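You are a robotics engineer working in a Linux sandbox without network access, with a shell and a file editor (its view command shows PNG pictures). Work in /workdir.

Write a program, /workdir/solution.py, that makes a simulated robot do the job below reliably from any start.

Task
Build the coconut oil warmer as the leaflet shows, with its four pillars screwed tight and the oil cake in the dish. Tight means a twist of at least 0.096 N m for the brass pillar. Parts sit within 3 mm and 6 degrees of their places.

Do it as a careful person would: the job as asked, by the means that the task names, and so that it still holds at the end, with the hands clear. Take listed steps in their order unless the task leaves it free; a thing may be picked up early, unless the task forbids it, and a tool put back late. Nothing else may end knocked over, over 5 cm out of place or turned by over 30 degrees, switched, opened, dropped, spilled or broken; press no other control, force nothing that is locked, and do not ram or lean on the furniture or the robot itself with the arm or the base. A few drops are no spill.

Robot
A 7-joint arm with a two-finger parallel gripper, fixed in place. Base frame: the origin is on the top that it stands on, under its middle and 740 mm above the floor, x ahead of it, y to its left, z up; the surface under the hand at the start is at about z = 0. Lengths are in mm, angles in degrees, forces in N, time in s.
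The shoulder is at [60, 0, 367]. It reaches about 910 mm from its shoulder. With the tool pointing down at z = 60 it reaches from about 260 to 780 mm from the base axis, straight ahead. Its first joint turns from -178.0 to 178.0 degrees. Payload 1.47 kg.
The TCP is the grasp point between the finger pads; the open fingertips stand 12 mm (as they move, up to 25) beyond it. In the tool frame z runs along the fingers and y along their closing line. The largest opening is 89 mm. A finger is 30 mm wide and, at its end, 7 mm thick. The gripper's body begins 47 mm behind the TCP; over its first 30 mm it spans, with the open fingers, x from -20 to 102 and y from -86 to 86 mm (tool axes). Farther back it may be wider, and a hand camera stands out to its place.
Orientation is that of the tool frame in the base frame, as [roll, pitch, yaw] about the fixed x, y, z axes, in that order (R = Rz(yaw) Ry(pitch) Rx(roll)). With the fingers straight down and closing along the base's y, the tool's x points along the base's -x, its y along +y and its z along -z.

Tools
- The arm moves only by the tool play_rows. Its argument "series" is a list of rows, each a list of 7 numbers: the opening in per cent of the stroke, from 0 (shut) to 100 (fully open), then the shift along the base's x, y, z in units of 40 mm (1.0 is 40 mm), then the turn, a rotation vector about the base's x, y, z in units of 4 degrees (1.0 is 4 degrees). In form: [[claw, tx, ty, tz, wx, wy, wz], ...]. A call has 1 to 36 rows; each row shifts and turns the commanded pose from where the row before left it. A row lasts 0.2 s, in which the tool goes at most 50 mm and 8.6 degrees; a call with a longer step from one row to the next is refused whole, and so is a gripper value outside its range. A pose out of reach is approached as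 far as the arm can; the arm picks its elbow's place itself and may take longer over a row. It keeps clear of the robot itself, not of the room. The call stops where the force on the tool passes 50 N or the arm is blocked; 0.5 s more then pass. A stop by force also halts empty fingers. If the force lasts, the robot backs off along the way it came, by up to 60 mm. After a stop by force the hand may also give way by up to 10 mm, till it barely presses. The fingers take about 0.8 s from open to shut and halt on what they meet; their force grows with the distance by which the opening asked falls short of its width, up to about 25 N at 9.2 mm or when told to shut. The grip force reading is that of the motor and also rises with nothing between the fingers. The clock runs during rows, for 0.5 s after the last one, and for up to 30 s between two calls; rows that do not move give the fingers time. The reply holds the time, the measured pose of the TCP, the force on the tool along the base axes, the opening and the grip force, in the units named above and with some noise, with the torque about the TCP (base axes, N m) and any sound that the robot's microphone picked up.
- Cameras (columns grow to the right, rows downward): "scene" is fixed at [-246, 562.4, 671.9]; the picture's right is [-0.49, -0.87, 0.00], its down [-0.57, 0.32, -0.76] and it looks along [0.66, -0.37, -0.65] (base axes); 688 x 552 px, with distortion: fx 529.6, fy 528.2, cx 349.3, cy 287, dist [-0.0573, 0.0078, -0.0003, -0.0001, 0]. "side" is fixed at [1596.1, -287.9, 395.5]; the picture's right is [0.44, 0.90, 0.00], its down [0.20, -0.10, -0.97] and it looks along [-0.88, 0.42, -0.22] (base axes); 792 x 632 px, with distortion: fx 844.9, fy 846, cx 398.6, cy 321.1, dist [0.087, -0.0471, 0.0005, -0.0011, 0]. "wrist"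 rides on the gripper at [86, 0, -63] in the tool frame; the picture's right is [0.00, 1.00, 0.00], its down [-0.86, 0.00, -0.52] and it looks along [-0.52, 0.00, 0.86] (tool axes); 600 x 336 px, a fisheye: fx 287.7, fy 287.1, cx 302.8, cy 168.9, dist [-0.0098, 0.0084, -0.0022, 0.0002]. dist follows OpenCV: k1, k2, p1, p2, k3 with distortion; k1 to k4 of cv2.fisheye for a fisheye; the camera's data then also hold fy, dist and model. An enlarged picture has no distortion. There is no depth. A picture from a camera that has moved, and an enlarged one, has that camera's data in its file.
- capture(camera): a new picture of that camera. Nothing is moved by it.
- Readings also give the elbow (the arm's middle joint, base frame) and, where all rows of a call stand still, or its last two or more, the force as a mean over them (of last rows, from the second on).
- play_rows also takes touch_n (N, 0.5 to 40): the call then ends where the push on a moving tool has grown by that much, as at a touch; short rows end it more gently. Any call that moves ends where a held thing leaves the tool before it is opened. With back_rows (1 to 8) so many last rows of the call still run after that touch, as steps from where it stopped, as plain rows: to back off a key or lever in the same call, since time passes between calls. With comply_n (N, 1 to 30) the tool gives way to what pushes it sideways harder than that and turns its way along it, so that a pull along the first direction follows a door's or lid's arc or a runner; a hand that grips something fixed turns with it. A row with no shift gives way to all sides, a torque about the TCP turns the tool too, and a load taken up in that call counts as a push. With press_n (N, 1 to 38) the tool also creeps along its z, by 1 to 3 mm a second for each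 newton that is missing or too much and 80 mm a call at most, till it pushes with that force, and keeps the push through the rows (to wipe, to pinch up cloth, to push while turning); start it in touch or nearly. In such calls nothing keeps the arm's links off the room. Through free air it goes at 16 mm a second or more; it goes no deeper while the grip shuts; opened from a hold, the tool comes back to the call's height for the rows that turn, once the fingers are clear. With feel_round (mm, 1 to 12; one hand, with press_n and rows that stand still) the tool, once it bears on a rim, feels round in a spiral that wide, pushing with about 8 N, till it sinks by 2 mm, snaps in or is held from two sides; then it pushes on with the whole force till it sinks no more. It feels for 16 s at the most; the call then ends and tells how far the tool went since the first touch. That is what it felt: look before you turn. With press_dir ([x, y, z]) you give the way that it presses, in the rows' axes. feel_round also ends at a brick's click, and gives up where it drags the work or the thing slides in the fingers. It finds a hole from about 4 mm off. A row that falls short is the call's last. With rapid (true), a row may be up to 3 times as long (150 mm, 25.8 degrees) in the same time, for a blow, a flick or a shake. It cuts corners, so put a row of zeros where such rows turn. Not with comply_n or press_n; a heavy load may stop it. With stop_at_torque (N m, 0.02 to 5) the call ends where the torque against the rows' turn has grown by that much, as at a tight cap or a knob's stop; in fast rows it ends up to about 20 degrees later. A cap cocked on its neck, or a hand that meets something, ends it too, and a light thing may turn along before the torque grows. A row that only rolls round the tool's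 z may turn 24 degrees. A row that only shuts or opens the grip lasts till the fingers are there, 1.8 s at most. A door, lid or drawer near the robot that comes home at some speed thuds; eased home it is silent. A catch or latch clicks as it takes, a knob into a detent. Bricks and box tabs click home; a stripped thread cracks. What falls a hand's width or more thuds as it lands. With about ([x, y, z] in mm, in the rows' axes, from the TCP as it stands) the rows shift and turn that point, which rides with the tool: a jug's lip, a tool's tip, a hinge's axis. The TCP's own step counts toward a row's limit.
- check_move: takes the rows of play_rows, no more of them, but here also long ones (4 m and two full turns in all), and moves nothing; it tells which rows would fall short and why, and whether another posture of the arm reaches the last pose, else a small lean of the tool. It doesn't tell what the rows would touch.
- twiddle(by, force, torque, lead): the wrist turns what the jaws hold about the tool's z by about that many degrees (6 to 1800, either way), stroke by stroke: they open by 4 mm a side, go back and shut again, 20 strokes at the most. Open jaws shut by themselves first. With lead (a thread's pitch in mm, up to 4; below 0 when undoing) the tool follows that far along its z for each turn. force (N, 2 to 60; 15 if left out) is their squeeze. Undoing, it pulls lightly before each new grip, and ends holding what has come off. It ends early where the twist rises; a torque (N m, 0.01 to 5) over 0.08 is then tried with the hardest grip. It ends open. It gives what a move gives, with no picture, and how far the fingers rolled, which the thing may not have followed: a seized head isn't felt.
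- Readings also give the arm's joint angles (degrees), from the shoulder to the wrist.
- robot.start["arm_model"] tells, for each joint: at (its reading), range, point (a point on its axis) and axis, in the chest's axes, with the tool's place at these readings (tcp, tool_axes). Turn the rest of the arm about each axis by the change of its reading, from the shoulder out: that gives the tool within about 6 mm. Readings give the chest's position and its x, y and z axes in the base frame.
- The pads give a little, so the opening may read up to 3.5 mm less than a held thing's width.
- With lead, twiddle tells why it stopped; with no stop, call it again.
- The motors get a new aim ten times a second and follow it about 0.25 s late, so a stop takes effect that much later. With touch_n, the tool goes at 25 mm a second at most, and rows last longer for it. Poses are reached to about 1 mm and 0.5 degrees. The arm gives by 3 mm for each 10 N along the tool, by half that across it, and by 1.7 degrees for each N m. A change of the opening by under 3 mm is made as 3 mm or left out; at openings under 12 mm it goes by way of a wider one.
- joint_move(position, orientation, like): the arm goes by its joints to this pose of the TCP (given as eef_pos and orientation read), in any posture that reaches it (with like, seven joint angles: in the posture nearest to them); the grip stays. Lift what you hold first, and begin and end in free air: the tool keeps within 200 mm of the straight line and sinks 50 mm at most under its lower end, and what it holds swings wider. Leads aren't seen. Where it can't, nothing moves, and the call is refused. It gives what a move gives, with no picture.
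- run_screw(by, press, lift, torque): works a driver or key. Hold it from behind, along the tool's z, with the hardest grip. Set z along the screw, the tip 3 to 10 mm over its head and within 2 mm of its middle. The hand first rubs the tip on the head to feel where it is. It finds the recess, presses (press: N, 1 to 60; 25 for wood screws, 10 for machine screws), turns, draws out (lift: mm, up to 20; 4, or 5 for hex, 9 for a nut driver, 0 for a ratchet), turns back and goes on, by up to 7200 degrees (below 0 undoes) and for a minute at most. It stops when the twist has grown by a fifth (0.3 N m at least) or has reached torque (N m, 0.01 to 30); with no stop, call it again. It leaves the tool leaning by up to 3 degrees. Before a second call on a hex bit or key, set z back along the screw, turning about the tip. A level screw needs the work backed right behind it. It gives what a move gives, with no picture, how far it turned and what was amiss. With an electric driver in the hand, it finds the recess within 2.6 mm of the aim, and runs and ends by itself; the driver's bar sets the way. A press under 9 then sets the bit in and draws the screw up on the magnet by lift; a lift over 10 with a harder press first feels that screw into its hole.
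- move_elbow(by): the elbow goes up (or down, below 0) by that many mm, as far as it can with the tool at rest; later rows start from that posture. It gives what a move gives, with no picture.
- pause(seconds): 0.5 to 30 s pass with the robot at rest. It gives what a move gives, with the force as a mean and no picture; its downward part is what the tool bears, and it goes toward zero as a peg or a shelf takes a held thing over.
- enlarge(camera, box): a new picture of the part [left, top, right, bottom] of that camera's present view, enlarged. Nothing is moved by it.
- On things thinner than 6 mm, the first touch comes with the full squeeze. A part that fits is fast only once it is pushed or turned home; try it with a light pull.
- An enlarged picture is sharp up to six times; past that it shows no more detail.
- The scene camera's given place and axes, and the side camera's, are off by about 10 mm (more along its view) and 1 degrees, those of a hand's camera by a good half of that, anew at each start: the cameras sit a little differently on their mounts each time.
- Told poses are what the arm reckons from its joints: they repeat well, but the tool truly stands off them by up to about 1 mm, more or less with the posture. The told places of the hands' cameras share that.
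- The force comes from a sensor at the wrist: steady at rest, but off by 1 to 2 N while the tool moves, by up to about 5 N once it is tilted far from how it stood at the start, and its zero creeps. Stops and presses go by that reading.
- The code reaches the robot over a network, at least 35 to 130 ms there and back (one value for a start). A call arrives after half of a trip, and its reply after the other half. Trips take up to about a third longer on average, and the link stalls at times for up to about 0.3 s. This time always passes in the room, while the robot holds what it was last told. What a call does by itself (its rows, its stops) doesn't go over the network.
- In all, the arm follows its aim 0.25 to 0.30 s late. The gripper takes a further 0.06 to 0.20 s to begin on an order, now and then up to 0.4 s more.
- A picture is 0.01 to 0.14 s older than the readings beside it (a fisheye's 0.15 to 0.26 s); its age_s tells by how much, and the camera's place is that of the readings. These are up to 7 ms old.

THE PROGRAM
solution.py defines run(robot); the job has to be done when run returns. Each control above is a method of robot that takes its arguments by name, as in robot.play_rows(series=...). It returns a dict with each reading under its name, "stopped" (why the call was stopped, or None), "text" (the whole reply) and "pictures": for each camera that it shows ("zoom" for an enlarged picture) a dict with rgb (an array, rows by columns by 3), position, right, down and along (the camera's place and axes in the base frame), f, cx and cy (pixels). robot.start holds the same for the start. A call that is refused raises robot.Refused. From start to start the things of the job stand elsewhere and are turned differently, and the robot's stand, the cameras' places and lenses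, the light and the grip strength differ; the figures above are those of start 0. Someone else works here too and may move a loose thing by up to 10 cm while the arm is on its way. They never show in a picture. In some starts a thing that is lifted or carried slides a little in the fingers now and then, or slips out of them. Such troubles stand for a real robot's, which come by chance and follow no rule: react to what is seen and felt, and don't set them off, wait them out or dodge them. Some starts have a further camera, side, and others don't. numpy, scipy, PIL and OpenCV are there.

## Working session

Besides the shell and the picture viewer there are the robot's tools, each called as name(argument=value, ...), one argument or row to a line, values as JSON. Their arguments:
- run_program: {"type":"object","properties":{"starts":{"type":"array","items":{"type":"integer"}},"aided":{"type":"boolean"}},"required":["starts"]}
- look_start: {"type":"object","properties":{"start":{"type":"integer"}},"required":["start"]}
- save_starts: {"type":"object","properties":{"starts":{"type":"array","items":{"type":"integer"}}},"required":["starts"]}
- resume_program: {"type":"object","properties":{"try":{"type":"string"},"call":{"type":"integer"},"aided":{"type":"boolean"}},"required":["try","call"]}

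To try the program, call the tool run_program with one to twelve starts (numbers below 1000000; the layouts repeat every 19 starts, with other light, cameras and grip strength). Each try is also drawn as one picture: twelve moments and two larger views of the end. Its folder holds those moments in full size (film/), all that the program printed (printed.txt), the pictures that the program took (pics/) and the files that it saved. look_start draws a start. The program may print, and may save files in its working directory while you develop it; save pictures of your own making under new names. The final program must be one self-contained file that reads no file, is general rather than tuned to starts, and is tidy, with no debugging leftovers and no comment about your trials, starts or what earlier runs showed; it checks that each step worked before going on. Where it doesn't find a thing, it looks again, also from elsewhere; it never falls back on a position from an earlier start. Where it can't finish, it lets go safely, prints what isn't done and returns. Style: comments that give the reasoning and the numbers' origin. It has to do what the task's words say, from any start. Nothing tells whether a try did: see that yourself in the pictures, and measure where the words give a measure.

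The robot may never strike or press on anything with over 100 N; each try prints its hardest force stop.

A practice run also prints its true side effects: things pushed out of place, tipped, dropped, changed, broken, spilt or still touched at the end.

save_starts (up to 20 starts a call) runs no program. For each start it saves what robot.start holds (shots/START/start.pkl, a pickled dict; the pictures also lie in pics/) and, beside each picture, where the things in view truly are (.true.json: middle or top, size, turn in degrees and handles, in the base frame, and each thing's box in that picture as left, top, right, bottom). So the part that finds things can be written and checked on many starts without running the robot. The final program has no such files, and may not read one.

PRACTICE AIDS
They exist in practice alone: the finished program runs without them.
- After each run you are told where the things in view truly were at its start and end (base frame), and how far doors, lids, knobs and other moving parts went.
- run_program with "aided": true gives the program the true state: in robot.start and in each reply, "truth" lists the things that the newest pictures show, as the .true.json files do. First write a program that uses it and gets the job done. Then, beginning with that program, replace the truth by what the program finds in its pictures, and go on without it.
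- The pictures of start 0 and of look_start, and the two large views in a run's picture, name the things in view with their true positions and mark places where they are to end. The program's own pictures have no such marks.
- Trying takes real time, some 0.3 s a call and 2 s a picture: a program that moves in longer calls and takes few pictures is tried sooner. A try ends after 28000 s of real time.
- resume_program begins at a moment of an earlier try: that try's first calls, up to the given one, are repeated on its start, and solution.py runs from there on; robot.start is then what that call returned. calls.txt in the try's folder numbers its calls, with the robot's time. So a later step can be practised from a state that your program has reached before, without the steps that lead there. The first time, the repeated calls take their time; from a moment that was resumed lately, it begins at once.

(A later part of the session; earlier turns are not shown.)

```bash
cd /workdir/dev; cat p3.py p4.py
```

```text
# ------------------------------------------------------------------------------ the arm

SHOULDER = np.array([60.0, 0.0, 367.0])
UPPER_ARM, FOREARM = 297.7, 351.2       # from the arm model: shoulder to elbow to wrist
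FOREARM_CRANK = 12.7                    # and the angle of the forearm's roll axis to that line


def tool_turn(yaw, tilt=0.0):
    """Fingers down and camera toward `yaw`; a tilt leans the fingers that way too."""
    return turn(z=yaw) @ turn(y=-tilt) @ turn(x=180)


def polar(pose):
    """A tool pose as radius, azimuth and height, yaw from that azimuth, and two tilts."""
    azimuth = heading(pose[:3, 3] - SHOULDER)
    roll, pitch, yaw = Rotation.from_matrix((pose @ turn(x=180))[:3, :3]).as_euler("xyz", True)
    radius = np.linalg.norm(pose[:2, 3] - SHOULDER[:2])
    return np.array([radius, azimuth, pose[2, 3], wrap(yaw - azimuth), -pitch, roll])


def from_polar(radius, azimuth, height, yaw=0.0, tilt=0.0, roll=0.0):
    place = SHOULDER * [1, 1, 0] + radius * toward(azimuth) + [0, 0, height]
    return shift(*place) @ tool_turn(azimuth + yaw, tilt) @ turn(x=roll)


def posture(pose):
    """Elbow, wrist and the wrist's bend for a tool pose with the elbow up; None if out of reach.

    The wrist lies 247 mm behind the TCP and 76 mm in toward the shoulder. It can be 135
    to 649 mm from the shoulder and bend in by 97 degrees, and the last joint turns 175
    degrees either way. A wall may be close behind the stand, so the elbow must stay over that.
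    """
    _, azimuth, _, yaw, _, _ = polar(pose)
    along, outward = pose[:3, 2], toward(azimuth)
    aside = outward - (outward @ along) * along
    wrist = pose[:3, 3] - 247 * along - 76 * aside / np.linalg.norm(aside)
    span = np.linalg.norm(wrist - SHOULDER)
    off_base = 140 - 115 * ramp(wrist[2], 450, 570)
    if not 155 < span < 643 or (wrist - SHOULDER) @ outward < off_base or abs(yaw) > 162:
        return None
    line = (wrist - SHOULDER) / span
    up = UP - line[2] * line
    run = (UPPER_ARM ** 2 - FOREARM ** 2 + span ** 2) / (2 * span)
    elbow = SHOULDER + run * line + np.sqrt(UPPER_ARM ** 2 - run ** 2) * up / np.linalg.norm(up)
    pitches = [heading([-link[2], link @ outward]) for link in (wrist - elbow, along)]
    bend = pitches[0] - FOREARM_CRANK - pitches[1]
    # To lean the tool sideways from a straight wrist, the forearm rolls over and flings the elbow out.
    if bend > 95 or abs(sideways_lean(pose)) > 4 + 0.7 * abs(bend) or (elbow - SHOULDER) @ outward < -105:
        return None
    return elbow, wrist, bend


def sideways_lean(pose):
    return np.degrees(np.arcsin(pose[:3, 2] @ toward(polar(pose)[1] + 90)))


def blend(start, end, share):
    pose = turn(*share * turn_between(start, end)) @ start
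    pose[:3, 3] = start[:3, 3] + share * (end[:3, 3] - start[:3, 3])
    return pose


def stride(start, end):
    """How far the hand's outer parts go between two polar poses: sideways, and in all."""
    change = end - start
    arc = np.radians(change[..., 1]) * (start[..., 0] + end[..., 0]) / 2
    sideways = np.hypot(change[..., 0], arc) + 1.7 * np.linalg.norm(change[..., 3:], axis=-1)
    return sideways, np.hypot(sideways, change[..., 2])


class Arm:
    """Moves the arm through poses and takes its pictures."""

    def __init__(self, robot):
        self.robot, self.hand = robot, Thing("hand")
        self.lens = robot.start["pictures"]["wrist"]
        # The TCP's readings stand off the camera's told places by a fixed mm or so.
        self.offset = (told_pose(self.lens) @ inverse(CAMERA))[:3, 3] - robot.start["eef_pos"]
        self._read(robot.start)
        self.aim, self.claw, self.mount = self.pose, 100.0, np.eye(4)

    @property
    def pose(self):
        return self.hand.pose

    @property
    def opening(self):
        return self.reading["width"]

    def _read(self, reading):
        self.reading, pose = reading, shift(*self.offset + reading["eef_pos"])
        pose[:3, :3] = Rotation.from_euler("xyz", reading["orientation"], degrees=True).as_matrix()
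        self.hand.put(pose)
        return reading

    def act(self, control, **arguments):
        """Runs a control that leaves the tool where it sees fit."""
        reply = self._read(getattr(self.robot, control)(**arguments))
        self.aim = self.pose
        return reply

    def _rows(self, poses):
        return [[self.claw, *((b[:3, 3] - a[:3, 3]) / 40).tolist(), *(turn_between(a, b) / 4).tolist()]
                for a, b in zip(poses, poses[1:])]

    def reaches(self, path):
        """The arm's own word on a path, which is thinned to the rows that one call takes."""
        series = self._rows([self.aim] + path[::-(len(path) // 36 + 1)][::-1])
        return "every row is in reach" in self.robot.check_move(series=series)["text"]

    def follow(self, path, step=40.0, **guard):
        """Goes along a path, `step` mm a row and gently at its ends. Returns why it stopped, if so."""
        path = [self.aim] + path
        lengths = np.cumsum([0] + [1e-6 + max(np.linalg.norm(b[:3, 3] - a[:3, 3]) / step,
                                              np.linalg.norm(turn_between(a, b)) / 8)
                                   for a, b in zip(path, path[1:])])
        paces = np.ones(int(lengths[-1]) + 1)
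        if step > 10:
            paces = np.r_[0.3, 0.7, paces[1:], 0.6, 0.3, 0.1] if lengths[-1] > 0.2 else paces
        marks = np.interp(np.cumsum(paces) / paces.sum() * lengths[-1], lengths, range(len(path)))
        legs = np.minimum(marks.astype(int), len(path) - 2)
        rows = self._rows([self.aim] + [blend(path[i], path[i + 1], mark - i)
                                        for i, mark in zip(legs, marks)])
        for first in range(0, len(rows), 36):
            stopped = self.act("play_rows", series=rows[first:first + 36], **guard)["stopped"]
            if stopped:
                return stopped
        # The joints stick by some tenths of a mm, so only half of what is left is a lasting error.
        if apart(self.pose, path[-1]) < 2:
            self.aim = blend(path[-1], self.pose, 0.5)
        return None

    def go(self, path, step=40.0, **guard):
        """Like `follow`, but it has to arrive. After a press the arm's own aim is some mm off."""
        for way in (path, path[-1:], path[-1:]):
            stopped = self.follow(way, step, **guard)
            if stopped:
                raise Trouble(f"a move was stopped: {stopped}")
            if apart(self.pose, path[-1]) < 2.5:
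                return
        raise Trouble("the arm fell short of a pose")

    def raise_elbow(self):
        """The elbow drifts sideways from move to move, which may be toward the wall."""
        sideways = toward(polar(self.pose)[1] + 90)
        if abs((self.reading["elbow"] - SHOULDER) @ sideways) > 50:
            self.act("move_elbow", by=100)

    def cruise(self, path, step):
        """Goes along a path through free air, in short pieces where the elbow is apt to drift."""
        def steady(pose):
            links = posture(pose)
            return links and abs(links[2]) > 20 and abs(sideways_lean(pose)) < 6

        # It drifts when the tool is turned or tilted, as the joints share that motion among them.
        turned = np.abs(polar(path[-1]) - polar(self.aim))[3:].sum()
        pieces = 1 if all(map(steady, path)) else min(int(turned / 25) + 1, len(path))
        for piece in np.array_split(path, pieces):
            self.go(list(piece), step)
            self.raise_elbow()

    def settle(self, pose, points):
        """Goes to a pose nearby till these points of the tool frame are within 0.35 mm, seen from above."""
        for _ in range(4):
            self.go([pose])
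            if np.abs(carry(self.pose, points) - carry(pose, points))[:, :2].max() < 0.35:
                break

    def grip(self, opening):
        """Opens the fingers so wide, or shuts them with all their force if told 0."""
        claw = float(np.clip(100 * opening / OPEN, 0, 100))
        if claw != self.claw:
            self.claw = claw
            self._read(self.robot.play_rows(series=[[claw, 0, 0, 0, 0, 0, 0]]))

    def rest(self):
        """Waits till a picture, which is up to 0.26 s old, shows the arm standing still."""
        self._read(self.robot.pause(seconds=0.5))

    def _view(self, picture):
        self.hand.put(told_pose(picture) @ inverse(CAMERA))
        balls = hand_balls(self.opening)
        balls[:, :3] = carry(self.pose, balls[:, :3])
        return View(picture, self.mount, balls)

    def wide_view(self):
        return self._view(self.robot.capture(camera="wrist")["pictures"]["wrist"])

    def close_up(self, thing, margin):
        """An enlarged picture of a thing's place and so many mm round it; None if out of view."""
        ring = [(thing.radius + margin) * toward(angle) + [0, 0, z]
                for angle in range(0, 360, 30) for z in (-margin / 2, thing.height + margin / 2)]
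        return self.enlarge(carry(thing.pose, np.array(ring)))

    def enlarge(self, points):
        pixels = project(self.lens, self.pose @ CAMERA @ self.mount, points)
        # Beyond 45 degrees from its axis an enlarged picture would be stretched out of use.
        low, high = np.clip([pixels.min(0), pixels.max(0)], [70, 0], [530, 336])
        if (high - low).min() < 15:
            return None
        reply = self.robot.enlarge(camera="wrist", box=[*low.tolist(), *high.tolist()])
        return self._view(reply["pictures"]["zoom"])


# ------------------------------------------------------------------------------ keeping clear

ROOM = 22.0             # kept round the hand on its way, for what the shapes leave out
OVER_LOOSE = 175.0      # a TCP this high clears the racked brush (133 mm) with the fingertips


class World:
    """What stands where, and how much room it leaves."""

    def __init__(self, hand):
        self.hand = hand
        self.loose = [Thing(kind) for kind in LOOKS]
        fixtures = [Thing("leaflet"), Thing("rest"), Thing("stand", np.eye(4))]
        self.things = self.loose + fixtures
        self.things += [Thing(kind, shift(x, y, RACK_FLOOR), self["rack"]) for kind, x, y in RACK_PLACES]
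        self.table = []         # places where things have lain, so where the table surely is

    def __getitem__(self, kind):
        return next(thing for thing in self.things if thing.kind == kind)

    @property
    def held(self):
        return next((thing for thing in self.things if thing.on is self.hand), None)

    def known(self, but=None):
        """The things whose poses are known, without `but` and what rides on it."""
        return [thing for thing in self.things if thing.pose is not None and not thing.rides(but)]

    def fit(self, view, thing, reach, pivot=None):
        riders = [other for other in self.things if other is not thing and other.rides(thing)]
        return match(view, thing, riders, self.known(but=thing), reach, pivot)

    def gap(self, part, move=0):
        """A part's least distance from the other things, were it moved so; below 0 if it is sunk in one."""
        return clearance(self.known(but=part), carry(part.pose, part.skin()) + move).min()

    def rests(self, part):
        """Whether a part's pose neither floats nor cuts into something."""
        return abs(min(self.gap(part), carry(part.pose, part.skin())[:, 2].min())) < 4

    def room(self, poses, balls, but=None):
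        """At each tool pose, the balls' least gap from things and wall, and from the table."""
        centres = np.array([carry(pose, balls[:, :3]) for pose in poses])
        things = [thing for thing in self.known(but=self.hand) if thing is not but]
        gaps, leaflet = clearance(things, centres, 80.0), self["leaflet"].pose
        if leaflet is not None:
            # The leaflet has its back to the wall, which is 290 mm or more behind its foot.
            behind = (centres - leaflet[:3, 3]) @ toward(heading(leaflet[:, 0]) + 90)
            gaps = np.minimum(gaps, 280 - behind)
        return (gaps - balls[:, 3]).min(1), (centres[..., 2] - balls[:, 3]).min(1)

    def arm_fits(self, poses):
        """Whether the poses are in reach, with the 55 mm thick forearm clear of the leaflet."""
        postures = [posture(pose) for pose in poses]
        if not all(postures):
            return False
        elbows, wrists, _ = zip(*postures)
        leaflet = [thing for thing in self.known() if thing.kind == "leaflet"]
        return clearance(leaflet, np.linspace(elbows, wrists, 8), 80.0).min() > 65

    def routes(self, start, goal, balls, cramped):
        """Clear ways between two tool poses, each as a list of legs, the best first.

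        The legs join points over either end and in the middle of the arm's reach, where the
        tool can turn and tilt freely. A load is carried low, in case it slips. The empty
        hand rather goes over the tallest loose thing, in case that has been moved.
        A `cramped` way, as from under the stand's platform, may wind and makes do with less room.
        """
        a, b = polar(start), polar(goal)
        nodes = [end + [0, 0, rise, 0, 0, 0] for rise in range(0, 220, 24) for end in (a, b)]
        for share, radius, height in itertools.product((0, 0.5, 1), (330, 440, 560), range(150, 420, 50)):
            node = a + share * (b - a)
            nodes.append(np.r_[radius, node[1], height, node[3:]])
        if cramped:
            scatter = np.random.default_rng(0).uniform([-50, -16, 0, 0, -12, 0], [90, 16, 140, 0, 12, 0], (70, 6))
            nodes += [*a + scatter, *b + scatter]

        def gaps(poses):
            return np.minimum(*self.room(poses, balls))

        # Near its ends a way may be as tight as they are, and has to open out from there.
        leaving, arriving = np.minimum(gaps([start, goal]) - 1, 6)

        def clear(steps):
            poses = [from_polar(*step) for step in steps]
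            needed = np.minimum(leaving + stride(a, steps)[0] / 2, arriving + stride(b, steps)[0] / 2)
            inner = [pose for pose in poses[::2] if apart(pose, start) > 30]
            return ((not inner or self.arm_fits(inner))
                    and (gaps(poses) >= np.minimum(needed, ROOM / 3 if cramped else ROOM)).all())

        nodes = np.array(nodes[:2] + [node for node in nodes[2:] if clear(node[None])])
        sideways, lengths = stride(nodes[:, None], nodes)
        heights = (nodes[:, None, 2] + nodes[:, 2]) / 2
        toll = heights / 150 if self.held else 2 * ramp(OVER_LOOSE - heights, 0, 50)
        costs, legs = lengths + toll * sideways + 30, {}
        while True:
            totals, onward = dijkstra(costs, indices=1, return_predecessors=True)
            if np.isinf(totals[0]):
                return
            hops, here = [], 0
            while here != 1:
                hops.append((here, onward[here]))
                here = onward[here]
            for i, j in hops:
                if (i, j) not in legs:
                    steps = np.linspace(nodes[i], nodes[j], int(lengths[i, j] / 12) + 2)
                    legs[i, j] = [from_polar(*step) for step in steps[1:]] if clear(steps) else None
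            blocked = [hop for hop in hops if legs[hop] is None]
            if not blocked:
                yield [legs[hop] for hop in hops]
            for i, j in blocked or [max(hops, key=lambda hop: lengths[hop])]:
                costs[i, j] = costs[j, i] = np.inf

    def free_spots(self):
        """Bare places between those where things have lain, the roomiest in easy reach first."""
        spots = np.array([a + share * (b - a) for a, b in itertools.combinations(self.table, 2)
                          for share in np.linspace(0, 1, 9)])
        gaps = np.min([clearance(self.known(but=self.hand), spots + [0, 0, z], 110.0)
                       for z in (8, 80)], 0)
        radii = np.linalg.norm((spots - SHOULDER)[:, :2], axis=1)
        merits = gaps - np.maximum(np.abs(radii - 500) - 100, 0) / 2
        for _ in range(3):
            spot = spots[merits.argmax()]
            yield spot
            merits[np.linalg.norm(spots - spot, axis=1) < 80] = -np.inf


# ------------------------------------------------------------------------------ looking about

SURE = 0.65             # right fits bear out 0.75 or more of their edges, wrong ones under 0.6


class Scout:
    """Takes the arm from place to place, and keeps the world's poses true to its pictures."""

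    def __init__(self, robot, arm, world):
        self.arm, self.world, self.slate = arm, world, world["slate"]
        self.calibrated = False
        # The scene camera is aimed at the middle of the work, well clear of the walls.
        scene = robot.start["pictures"]["scene"]
        place, along = np.array(scene["position"]), np.array(scene["along"])
        self.middle = heading(place - along * place[2] / along[2] - SHOULDER)

    def try_travel(self, goal, opening=OPEN):
        """Goes to a pose and comes to rest there. False, and no move, if there is no clear way."""
        arm, load = self.arm, self.world.held
        balls = np.vstack([hand_balls(arm.opening), load.balls(load.local, 1) if load else hand_balls(opening)])
        routes = [self.world.routes(arm.aim, goal, balls, cramped) for cramped in (False, True)]
        for legs in itertools.chain(*(itertools.islice(ways, 10) for ways in routes)):
            if arm.reaches(sum(legs, [])):
                if load is None:
                    arm.claw = 100 * opening / OPEN
                for leg in legs:
                    arm.cruise(leg, 32.0 if load else 45.0)
                arm.rest()
                return True
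        return False

    def travel(self, goal, opening=OPEN):
        if not self.try_travel(goal, opening):
            raise Trouble("there is no clear way for the arm")

    @staticmethod
    def lookout(radius, azimuth, yaw=0.0):
        """A pose from which the camera looks down on a place from about 0.5 m."""
        return from_polar(np.interp(radius, [150, 700], [375, 590]), azimuth, 400, yaw,
                          tilt=np.interp(radius, [150, 560], [8, 31]) * (yaw == 0))

    def lookouts(self, near=None):
        """Over a place and from either side of it, then all round."""
        if near is not None:
            radius, azimuth = polar(shift(*near))[:2]
            yield self.lookout(radius, azimuth)
            for side in (1, -1):
                yield self.lookout(radius, azimuth + 14 * side, 70 * side)
        for aside, radius in itertools.product((0, 25, -25, 55, -55, 85, -85), (230, 640)):
            yield self.lookout(radius, self.middle + aside)

    def sight(self, thing, margin=12.0, sway=0.0):
        """Corrects the pose of a thing that may be `margin` off, or lean by `sway` about its foot.

        Returns how well a close-up bears it out; 0, and no change, if it isn't there.
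        """
        reach, pivot = ([margin, margin, 0, sway, sway, 0], None) if sway else thing.freedom(margin)
        # Grey on grey and brass on wood show fewer edges. So does, from this side,
        # what was missed before and then turned out to be in its place after all.
        needed = SURE - 0.1 * (thing is self.slate or thing.rides(self.world["rack"]))
        if thing.last_seen is not None and np.linalg.norm(thing.last_seen - thing.middle()) < 2:
            needed -= 0.15
        view, before = self.arm.close_up(thing, margin + 4 + sway), thing.local
        support = self.world.fit(view, thing, reach, pivot) if view else 0
        if support > needed:
            return support
        thing.local = before
        return 0

    def identify(self, pose, kind):
        """Takes a close-up of a patch and gives its place to the thing that fits it best."""
        world, (colour, _, _, period) = self.world, LOOKS[kind]
        pose = shift(z=REST_TOP * (kind == "plate")) @ pose
        view, trials = self.arm.close_up(Thing(kind, pose), 20), []
        if view is None:
            return
        rivals = [world[kind]] if period else [thing for thing in world.loose if thing.round
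                                               and thing.on is None and colour_of(thing) == colour]
        for rival, spin in itertools.product(rivals, (0, 180) if period == 180 else (0,)):
            before, rival.local = rival.local, pose @ turn(z=spin)
            support = world.fit(view, rival, [16, 16, 0, 0, 0, 7 * bool(period)])
            if not self.calibrated:
                support = world.fit(view, rival, [3, 3, 14, 2, 2, 1])
            trials.append((support, rival, rival.pose))
            rival.local = before
        support, winner, pose = max(trials, key=lambda trial: trial[0])
        if support > SURE and winner.pose is None:
            winner.put(pose)
            world.table.append(pose[:3, 3] * [1, 1, 0])
            if kind == "plate":
                world["rest"].put(shift(z=-REST_TOP) @ pose)

    def spot(self, view, thing):
        """Looks in a wide picture, and closer where it seems so, for a thing upright on the table."""
        def by_edges():
            """Glare can spoil a colour, but what was moved is within 10 cm of where it stood."""
            if thing.pose is None and thing.round and thing.last_seen is not None:
                model = Thing(thing.kind, shift(*thing.last_seen[:2]))
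                around = self.arm.close_up(model, 110)
                if around and match(around, model, [], [], [105, 105, 0, 0, 0, 0]) > SURE:
                    yield model.pose

        for pose in itertools.chain(candidates(view, thing.kind), by_edges()):
            covered = view.hidden(pose[None, :3, 3] + [0, 0, 10], self.world.known())[0]
            if thing.pose is None and not covered:
                self.identify(pose, thing.kind)

    def spot_fallen(self, wide, part):
        """Looks for a part in its likely poses, then in any: where it was last, or its colour shows."""
        others = self.world.known()

        def coloured():
            body = part.middle() + 0.7 * (carry(part.pose, part.skin()) - part.middle())
            body = body[~wide.hidden(body, others)]
            return len(body) > 0 and wide.share(colour_of(part), body[None]).mean() > -0.3

        def in_the_open(view):
            """A scrap of an outline fits anywhere, above all in the leaflet's print."""
            return (2 * len(view.outline([part], others)[0]) > len(view.outline([part], [])[0])
                    and clearance([self.world["leaflet"]], part.middle()[None])[0] > 25)

        for pose in part.likely:
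            part.put(pose)
            if self.sight(part, 6) and coloured():
                return
        part.put(None)
        patches = stray_patches(wide, part, self.slate, [t for t in others if t is not self.slate])
        patches.sort(key=lambda patch: np.linalg.norm(patch - part.last_seen))
        finds = []
        for place in [part.last_seen * [1, 1, 0]] + patches[:3]:
            span = 50 + np.hypot(part.radius, part.height / 2)
            view = self.arm.enlarge(place + list(itertools.product((-span, span), (-span, span), (0, 110))))
            if view is None:
                continue
            for pose in resting_poses(view, wide, part, others, place, 44):
                part.put(pose)
                support = coloured() and self.sight(part)
                if support and self.world.rests(part) and coloured() and in_the_open(view):
                    # A freer fit matches more easily, and upside down is the least likely.
                    finds.append((support - 0.08 * (not level(pose)) - 0.1 * (lean(pose) > 135), part.pose))
                part.put(None)
            if any(support > 0.75 for support, _ in finds):
                break
        if finds:
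            part.put(max(finds, key=lambda find: find[0])[1])
            if part.kind in REVERSIBLE and lean(part.pose) > 90:
                part.put(part.end_for_end())

    def sight_ends(self, part):
        """Like `sight`, for a part on its side, which has much the same outline either way round."""
        trials = [(0, part.pose)]
        for pose in (part.pose, part.end_for_end()):
            part.put(pose)
            trials.append((self.sight(part) * self.world.rests(part), part.pose))
        support, pose = max(trials, key=lambda trial: trial[0])
        part.put(pose)
        return support

    def search(self, things):
        """Finds those of the things that are missing."""
        def missing():
            return [thing for thing in things if thing.local is None]

        for lookout in self.lookouts(missing()[0].last_seen) if missing() else ():
            if not self.try_travel(lookout):
                continue
            view = self.arm.wide_view()
            for thing in missing():
                if thing.kind in LOOKS:
                    self.spot(view, thing)
            for thing in missing():
                if thing.kind in GRIPS and thing.last_seen is not None and self.slate.local is not None:
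                    self.spot_fallen(view, thing)
            if not missing():
                return
        if missing():
            raise Trouble(f"the {missing()[0].kind} is nowhere to be seen")

    def review(self):
        """After a touch that wasn't expected, checks the loose things round the hand."""
        place = self.arm.pose[:3, 3] * [1, 1, 0]
        if self.try_travel(next(self.lookouts(place))):
            for thing in self.world.loose:
                if (thing.on is None and thing.pose is not None and lean(thing.pose) < 1
                        and apart(thing.pose, shift(*place)) < 200 and not self.sight(thing)):
                    thing.lose()

    def unfold(self):
        """Rises over the leaflet, goes to the middle and takes a plain elbow-up posture there."""
        arm = self.arm
        high, last_joint = polar(arm.pose), arm.reading["joint angles"][6]
        high[2:4] = 400, wrap(high[3] + last_joint) - last_joint
        arm.follow([from_polar(*high)])
        arm.follow([from_polar(*step) for step in np.linspace(high, [400, self.middle, 400, 0, 0, 0], 20)])
        goal = from_polar(400, self.middle, 400)
        arm.act("joint_move", position=(goal[:3, 3] - arm.offset).tolist(),
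                orientation=Rotation.from_matrix(goal[:3, :3]).as_euler("xyz", True).tolist(),
                like=[self.middle, -15, 0, 120, 0, 75, 0])

    def calibrate(self):
        """Measures the camera's mount, which is off by up to 12 mm and a degree, on the slate.

        Turning the hand on the spot shows where the camera is about the tool's axis;
        two views from aside show how it is turned.
        """
        arm, slate = self.arm, self.slate
        slate.put(None)
        self.search([slate])
        radius, azimuth = polar(slate.pose)[:2]
        aside, views = np.degrees(80 / radius), []
        for swing, height, yaw in ((aside, 300, 0), (-aside, 300, 0),
                                   (0, 170, 0), (0, 170, -115), (0, 170, 115)):
            self.travel(from_polar(radius, azimuth + swing, height, yaw))
            views.append(arm.close_up(slate, 10))
        for _ in range(2):
            flat = shift(*slate.pose[:2, 3]) @ turn(z=heading(slate.pose[:, 0]))
            sightings = []
            for view in views:
                slate.put(flat)
                self.world.fit(view, slate, [24, 24, 0, 0, 0, 4])
                if self.world.fit(view, slate, [3, 3, 14, 2, 2, 1]) > SURE:
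                    sightings.append((view, slate.pose))
            if len(sightings) < 3:
                break
            mount, miss = measure_mount(sightings, slate)
            for view in views:
                view.mount = mount
        if len(sightings) < len(views) or miss > 0.5:
            raise Trouble("the camera's mount can't be measured")
        arm.mount, self.calibrated = mount, True

    def survey(self):
        """Finds the loose things and the leaflet, which tells where the wall is."""
        views, leaflet = [], self.world["leaflet"]
        for lookout in itertools.islice(self.lookouts(), 6):
            self.travel(lookout)
            views.append(self.arm.wide_view())
            for thing in self.world.loose:
                if thing.pose is None:
                    self.spot(views[-1], thing)
            if len(views) > 1:
                leaflet.put(find_leaflet(views[-2:], self.world.known(but=leaflet)))
            if leaflet.pose is not None:
                return
        raise Trouble("the leaflet is nowhere to be seen")
```

```bash
cd /workdir/dev; sed -n 1,300p p5.py
```

```text
# ------------------------------------------------------------------------------ the job

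# How each part is gripped: its width there, and the fingertips' height over its underside.
# Low parts are held high, so that the fingers stay over the rims that they go into. The
# plate is wider than the hand opens, so one finger goes into its middle hole.
GRIPS = {"pillar": (18, 44), "cup": (43.4, 6.5), "tealight": (36.6, 7), "chimney": (58, 34),
         "plate": (41.6, -3), "dish": (58, 22), "cake": (39.2, 10), "lid": (16, 16.5),
         "dipper": (20, 88), "brush": (16, 96)}
PLATE_GRIP_OFFSET = 38.2        # from the plate's middle to midway between those fingers
HOVER = 80.0            # from so far back along the fingers a part is in mid-picture
STEEPEST = 52.0         # a tool tilted further has its body or camera on the table
LIFT = 45.0             # takes a part out of the 17 mm deep rack, even if it slides on the way
TIGHT = 0.16            # N m: well over the 0.096 asked, to allow for the sensor's error
MISHAPS = 7             # so many troubles in one step mean that it can't be done


class Seat:
    """A part's pose on its host, or on the table if there is none.

    The part sinks by `depth` into its fit. Where the fingers can't follow, it may be let go
    up to `fall` higher. It counts as there within `play`, and the task's 6 degrees.
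    """

    def __init__(self, host, local, depth=0, fall=0, play=3):
        self.host, self.local, self.depth, self.fall, self.play = host, local, depth, fall, play

    @property
    def pose(self):
        return self.local if self.host is None else self.host.pose @ self.local

    def holds(self, part):
        return apart(part.pose, self.pose) < self.play and lean(part.pose) < 6


def grasp_pose(part, yaw, tilt, bite=0.0):
    """The tool pose that grips a part; the tilt is about the closing line, so the pads lie flat."""
    width, tips = GRIPS[part.kind]
    pose = part.pose @ shift(z=tips) @ tool_turn(yaw, tilt)
    # A tilted finger has a low corner. Gripping near it keeps it off the table.
    if part.kind == "plate":
        return pose @ shift(7 * pose[2, 0], PLATE_GRIP_OFFSET, bite - fingertip(width))
    return pose @ shift(np.clip(30 * pose[2, 0], -10, 10), 0, bite - fingertip(width))


def awkwardness(pose):
    """A cost for tilting the tool, above all sideways, and for turning the last joint far."""
    if 180 - lean(pose) > STEEPEST:
        return np.inf
    _, _, _, yaw, tilt, roll = polar(pose)
    return abs(tilt) * (1 + abs(np.sin(np.radians(yaw)))) + tilt ** 2 / 60 + 2 * abs(roll) + abs(yaw) / 40


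class Job:
    def __init__(self, robot):
        self.robot, self.arm = robot, Arm(robot)
        self.world = World(self.arm.hand)
        self.scout = Scout(robot, self.arm, self.world)
        self.slate = self.world["slate"]
        self.balks = []         # tool poses at which something went wrong

    def cheapest(self, trials, weigh):
        """Of (cost, choice), the cheapest that has room and that the arm says it can reach.

        `weigh` turns a choice into its further cost, its tool poses and its outcome, or None.
        What went wrong once may do so again, so another turn of the tool is then preferred.
        """
        queue = sorted((cost, n, choice, None) for n, (cost, choice) in enumerate(trials) if cost < np.inf)
        while queue:
            cost, n, choice, poses = heapq.heappop(queue)
            if poses is None:
                weighed = weigh(*choice)
                if weighed:
                    further, poses, outcome = weighed
                    further += 60 * sum(any(alike(pose, balk, 10, 25) for pose in poses) for balk in self.balks)
                    heapq.heappush(queue, (cost + further, n, outcome, poses))
                continue
            way = np.linspace(polar(self.arm.aim), polar(poses[0]), 6)
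            if self.arm.reaches([from_polar(450, *step[1:]) for step in way] + poses):
                return choice
        return None

    # ---- taking a part

    def way_out(self, part, grasp, balls):
        """The shift that frees a gripped part: straight out, or from under an overhang aslant."""
        ways = [part.pose[:3, 2]]
        if part.on is None and self.world.gap(part) > -4:
            ways = [UP] + [0.9 * toward(angle) + 0.45 * UP for angle in range(0, 360, 30)]
            # The part needs less room than the hand, since it may start in touch with something.
            balls = np.vstack([balls, part.balls(inverse(grasp) @ part.pose, -4)])
        most, best = 0, None
        for way in ways:
            poses = [shift(*share * LIFT * way) @ grasp for share in (0.25, 0.6, 1)]
            gaps = self.world.room(poses, balls, but=part)[0]
            if gaps.min() > 2.5 and gaps[-1] > most and self.world.arm_fits(poses[2:]):
                most, best = gaps[-1], shift(*LIFT * way)
            if most > 15:
                break
        return best

    def choose_grasp(self, part):
        """The tool's pose in the part's frame, its opening and its way out; None if there is no room.

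        Tool and grip are as upright as reach and room allow. A part on its side is thus
        taken aslant, so that the tool can stand it up by tilting as far the other way.
        """
        width, world = GRIPS[part.kind][0], self.world
        # Grips to try, the best first: how far up the part, and how much deeper along the fingers.
        ups = (0, 12, 24, -24) if part.kind == "pillar" else (0,)
        bites = (8, 5.5, 3, 0) if lean(part.pose) > 20 else (0, -2.5, -5)

        def weigh(yaw, tilt, up):
            for bite, gap in itertools.product(bites, (8, 4)):
                grasp = shift(*up * part.pose[:3, 2]) @ grasp_pose(part, yaw, tilt, bite)
                poses = [grasp @ shift(z=-back) for back in (HOVER, 45, 25, 10, 0)]
                if not world.arm_fits(poses[::4]):
                    return None
                balls = hand_balls(width + 2 * gap)
                gaps, floor = (np.min(room) for room in world.room(poses, balls, but=part))
                own = clearance([part], carry(grasp, balls[:, :3])) - balls[:, 3]
                if gaps > 2.5 and floor > 1.5 and own.min() > -1:
                    out = self.way_out(part, grasp, balls)
                    if out is not None:
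                        cost = 2 * max(0, 12 - gaps) + 8 - gap + 20 * bites.index(bite)
                        return cost, poses + [out @ grasp], (inverse(part.pose) @ grasp, width + 2 * gap, out)
            return None

        angles = itertools.product(range(0, 360, 10 if part.round else 90), range(-140, 141, 5))
        return self.cheapest([(awkwardness(grasp_pose(part, yaw, tilt)) + tilt ** 2 / 60 + 2 * abs(up)
                               + 200 * (abs(tilt) > STEEPEST - 5), (yaw, tilt, up))
                              for yaw, tilt in angles for up in ups], weigh)

    def approach(self, part, grasp, opening):
        """Hovers before a tool pose in a part's frame, and looks. False if the part lies otherwise."""
        scout, rack, expected = self.scout, self.world["rack"], part.pose @ grasp
        scout.travel(expected @ shift(z=-HOVER), opening)
        if lying(part.pose) and part.kind not in REVERSIBLE:
            seen = scout.sight_ends(part)
        elif part.on is not rack:
            seen = scout.sight(part)
        elif scout.sight(rack):
            seen = scout.sight(part, 0.8, sway=13)      # as far as the rack's holes let it lean
        else:
            rack.lose()
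            return False
        if not seen:
            part.likely.append(part.pose)
            part.lose()
        return seen and alike(part.pose @ grasp, expected, 7, 15)

    def reach_for(self, grasp):
        """Goes the last stretch along the fingers, ready to stop at a touch."""
        arm = self.arm
        arm.go([grasp @ shift(z=-HOVER)])
        if not arm.follow([grasp], 5.0, touch_n=6):
            arm.settle(grasp, np.zeros((1, 3)))
        elif apart(arm.pose, grasp) < 4:
            arm.go([arm.pose @ shift(z=-1)])
        else:
            raise Trouble("the fingers met something on their way down")

    def drag(self, touch, move, force):
        """Sets the shut fingertips on a part's top, which they meet at `touch`, and moves them along."""
        arm = self.arm
        arm.go([shift(z=HOVER) @ touch])
        arm.go([shift(z=20) @ touch], 15.0)
        if not arm.follow([shift(z=4) @ touch], 3.0, touch_n=4):
            arm.settle(shift(z=4) @ touch, np.zeros((1, 3)))
            arm.follow([shift(z=-3) @ touch], 0.6, touch_n=2)
        if abs(arm.pose[2, 3] - touch[2, 3]) > 2:
            raise Trouble("the fingertips didn't come down on the part")
        # They press with 1 N or so by now, and the arm gives by 0.3 mm for each further newton.
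        pressed = shift(z=-0.3 * (force - 1)) @ arm.pose
        arm.go([pressed, shift(*move) @ pressed], 1.0)
        self.withdraw()

    def drag_clear(self, part):
        """Rolls or slides a part on its side, which the fingers can't get round, toward the open."""
        world, axis, skin = self.world, part.pose[:3, 2], carry(part.pose, part.skin())

        def weigh(angle, lead, along, yaw):
            # Rolling, it goes half as far as the fingertips, and has to stay under their 30 mm.
            way, rolls = toward(heading(axis) + angle), angle % 180 > 0
            gain = (lead + 12 if rolls else 40) * way
            place = part.middle() + along * axis - lead * way + (part.solids[0].radius + fingertip(0)) * UP
            touch, move = shift(*place) @ tool_turn(heading(way) + yaw), gain * (1 + rolls)
            poses = [shift(*offset) @ touch for offset in (HOVER * UP, 30 * UP, 0 * UP, move)]
            if (world.arm_fits(poses) and min(world.gap(part, gain / 2), world.gap(part, gain)) > -1.5
                    and world.room(poses, hand_balls(0), but=part)[0].min() > 1.5):
                crowding = 60 - clearance(world.known(but=part), skin + gain).mean()
                return 5 * crowding + awkwardness(touch), poses, (inverse(part.pose) @ touch, move, gain)
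            return None

        trials = itertools.product(range(0, 360, 90), (4, 0, -4, -8), (0, 20, -20), (0, 180))
        choice = lying(part.pose) and self.cheapest([(abs(trial[2]) / 4, trial) for trial in trials], weigh)
        if not choice:
            part.lose()         # so that it is looked at anew
            raise Trouble(f"the hand has no way to the {part.kind}")
        touch, move, gain = choice
        if self.approach(part, touch, 0):
            self.drag(part.pose @ touch, move, 6)
            part.put(shift(*gain) @ part.pose)
            if not self.scout.sight(part):
                part.lose()

    def pick(self, part):
        """Takes a part, unless it turns out not to be where it was thought."""
        arm, (width, tips) = self.arm, GRIPS[part.kind]
        choice = self.choose_grasp(part)
        if choice is None:
            return self.drag_clear(part)
        grasp, opening, out = choice
        if not self.approach(part, grasp, opening):
            return
        self.reach_for(part.pose @ grasp)
        arm.grip(0)
        arm.rest()
        if not self.feels(part) or arm.opening > width + 5:
            raise Trouble(f"the fingers closed to {arm.opening} mm on the {part.kind}")
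        part.likely = [part.pose]
        # The fingers have centred the part between them.
        centre = 0 if part.round else PLATE_GRIP_OFFSET + (width - arm.opening) / 2
        local = inverse(arm.pose) @ part.pose
        part.on, part.local = arm.hand, shift(y=-centre - carry(local, np.array([0, 0, tips]))[1]) @ local
        arm.go([out @ arm.aim], 6.0)
        arm.rest()
        self.check_hold(part)

    def feels(self, part):
        """Whether the shut fingers are still held apart by the part; the pads give by 3.5 mm."""
        return self.arm.opening > GRIPS[part.kind][0] - 6

    def check_hold(self, part):
        """Sees how a part lies in the fingers, where it may have slid or swung."""
        if not self.feels(part):
            raise Trouble(f"the {part.kind} has slipped out")
        view, before = self.arm.close_up(part, 10), part.local
        pivot = self.arm.pose @ shift(z=fingertip(self.arm.opening) - 8)
        trials = [(SURE, before)]
        for reach in ([4, 1, 4, 1.5, 4], [12, 1, 12, 1.5, 20]):
            part.local = before
            trials.append((self.world.fit(view, part, [*reach, 2 * (not part.round)], pivot), part.local))
            if trials[-1][0] > 0.8:
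                break
        part.local = max(trials, key=lambda trial: trial[0])[1]

    # ---- seating a part

    def hand_at(self, part, seat, spin, fall):
        return shift(z=fall) @ seat.pose @ turn(z=spin) @ inverse(part.local)

    def choose_seating(self, part, seats):
        """A seat, the part's turn about its axis and its fall, for which the hand has room."""
        world, shut, opened = self.world, hand_balls(self.arm.opening), hand_balls(self.arm.opening + 9)

        def weigh(seat, spin):
            for fall in range(seat.fall + 1):
                goal = self.hand_at(part, seat, spin, fall)
                poses = [shift(z=up) @ goal for up in (HOVER, 45, 25, 10, 0)]
                poses += [goal @ shift(z=-back) for back in (25, HOVER)]
                if not world.arm_fits(poses[::2]):
                    return None
                gaps, floor = world.room(poses, np.vstack([shut, opened]))
                if min(gaps.min(), floor.min()) > 0.7:
                    return 3 * fall + 2 * max(0, 12 - gaps[:4].min()), poses, (seat, spin, fall)
            return None

        spins = itertools.product(seats, range(0, 360, 10 if part.round else 90))
        return self.cheapest([(awkwardness(self.hand_at(part, *choice, 0)), choice) for choice in spins], weigh)

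    def lower(self, part, seat, spin, fall):
        """Lowers a part into its seat by touch. False if it meets something higher, or nothing."""
        arm = self.arm
        goal = self.hand_at(part, seat, spin, fall)
        feet = [(0, 0, 0)] if part.round else [(*corner, 0) for corner in CORNERS]
        above = max(seat.depth - fall, 0) + 3
        arm.go([shift(z=arm.pose[2, 3] - goal[2, 3]) @ goal])
        arm.go([shift(z=above + 12) @ goal], 15.0)
        if arm.follow([shift(z=above) @ goal], 3.0, touch_n=5):
            return False
        arm.settle(shift(z=above) @ goal, carry(part.local, np.array(feet, float)))
        if not arm.follow([shift(z=-4.0 * (fall == 0)) @ goal], 1.5, touch_n=4) and not fall:
            return False
        # What is well inside a deep socket can only sink further once it is let go.
        slack = 8 if seat.depth > 20 and not fall else 2.5
        if arm.pose[2, 3] - goal[2, 3] > slack and self.feels(part) and seat.host and not fall:
            arm.act("play_rows", series=[[arm.claw, 0, 0, 0, 0, 0, 0]] * 5,
                    press_n=8, feel_round=3, press_dir=[0, 0, -1])
        return arm.pose[2, 3] - goal[2, 3] < slack and self.feels(part)

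    def withdraw(self):
        self.arm.go([self.arm.pose @ shift(z=-25)], 6.0)
        self.arm.go([self.arm.aim @ shift(z=25 - HOVER)], 20.0)
        self.arm.rest()

    def place(self, part, seats):
        """Brings the held part to one of the seats. False if its grip suits none of them."""
        arm, scout = self.arm, self.scout
```

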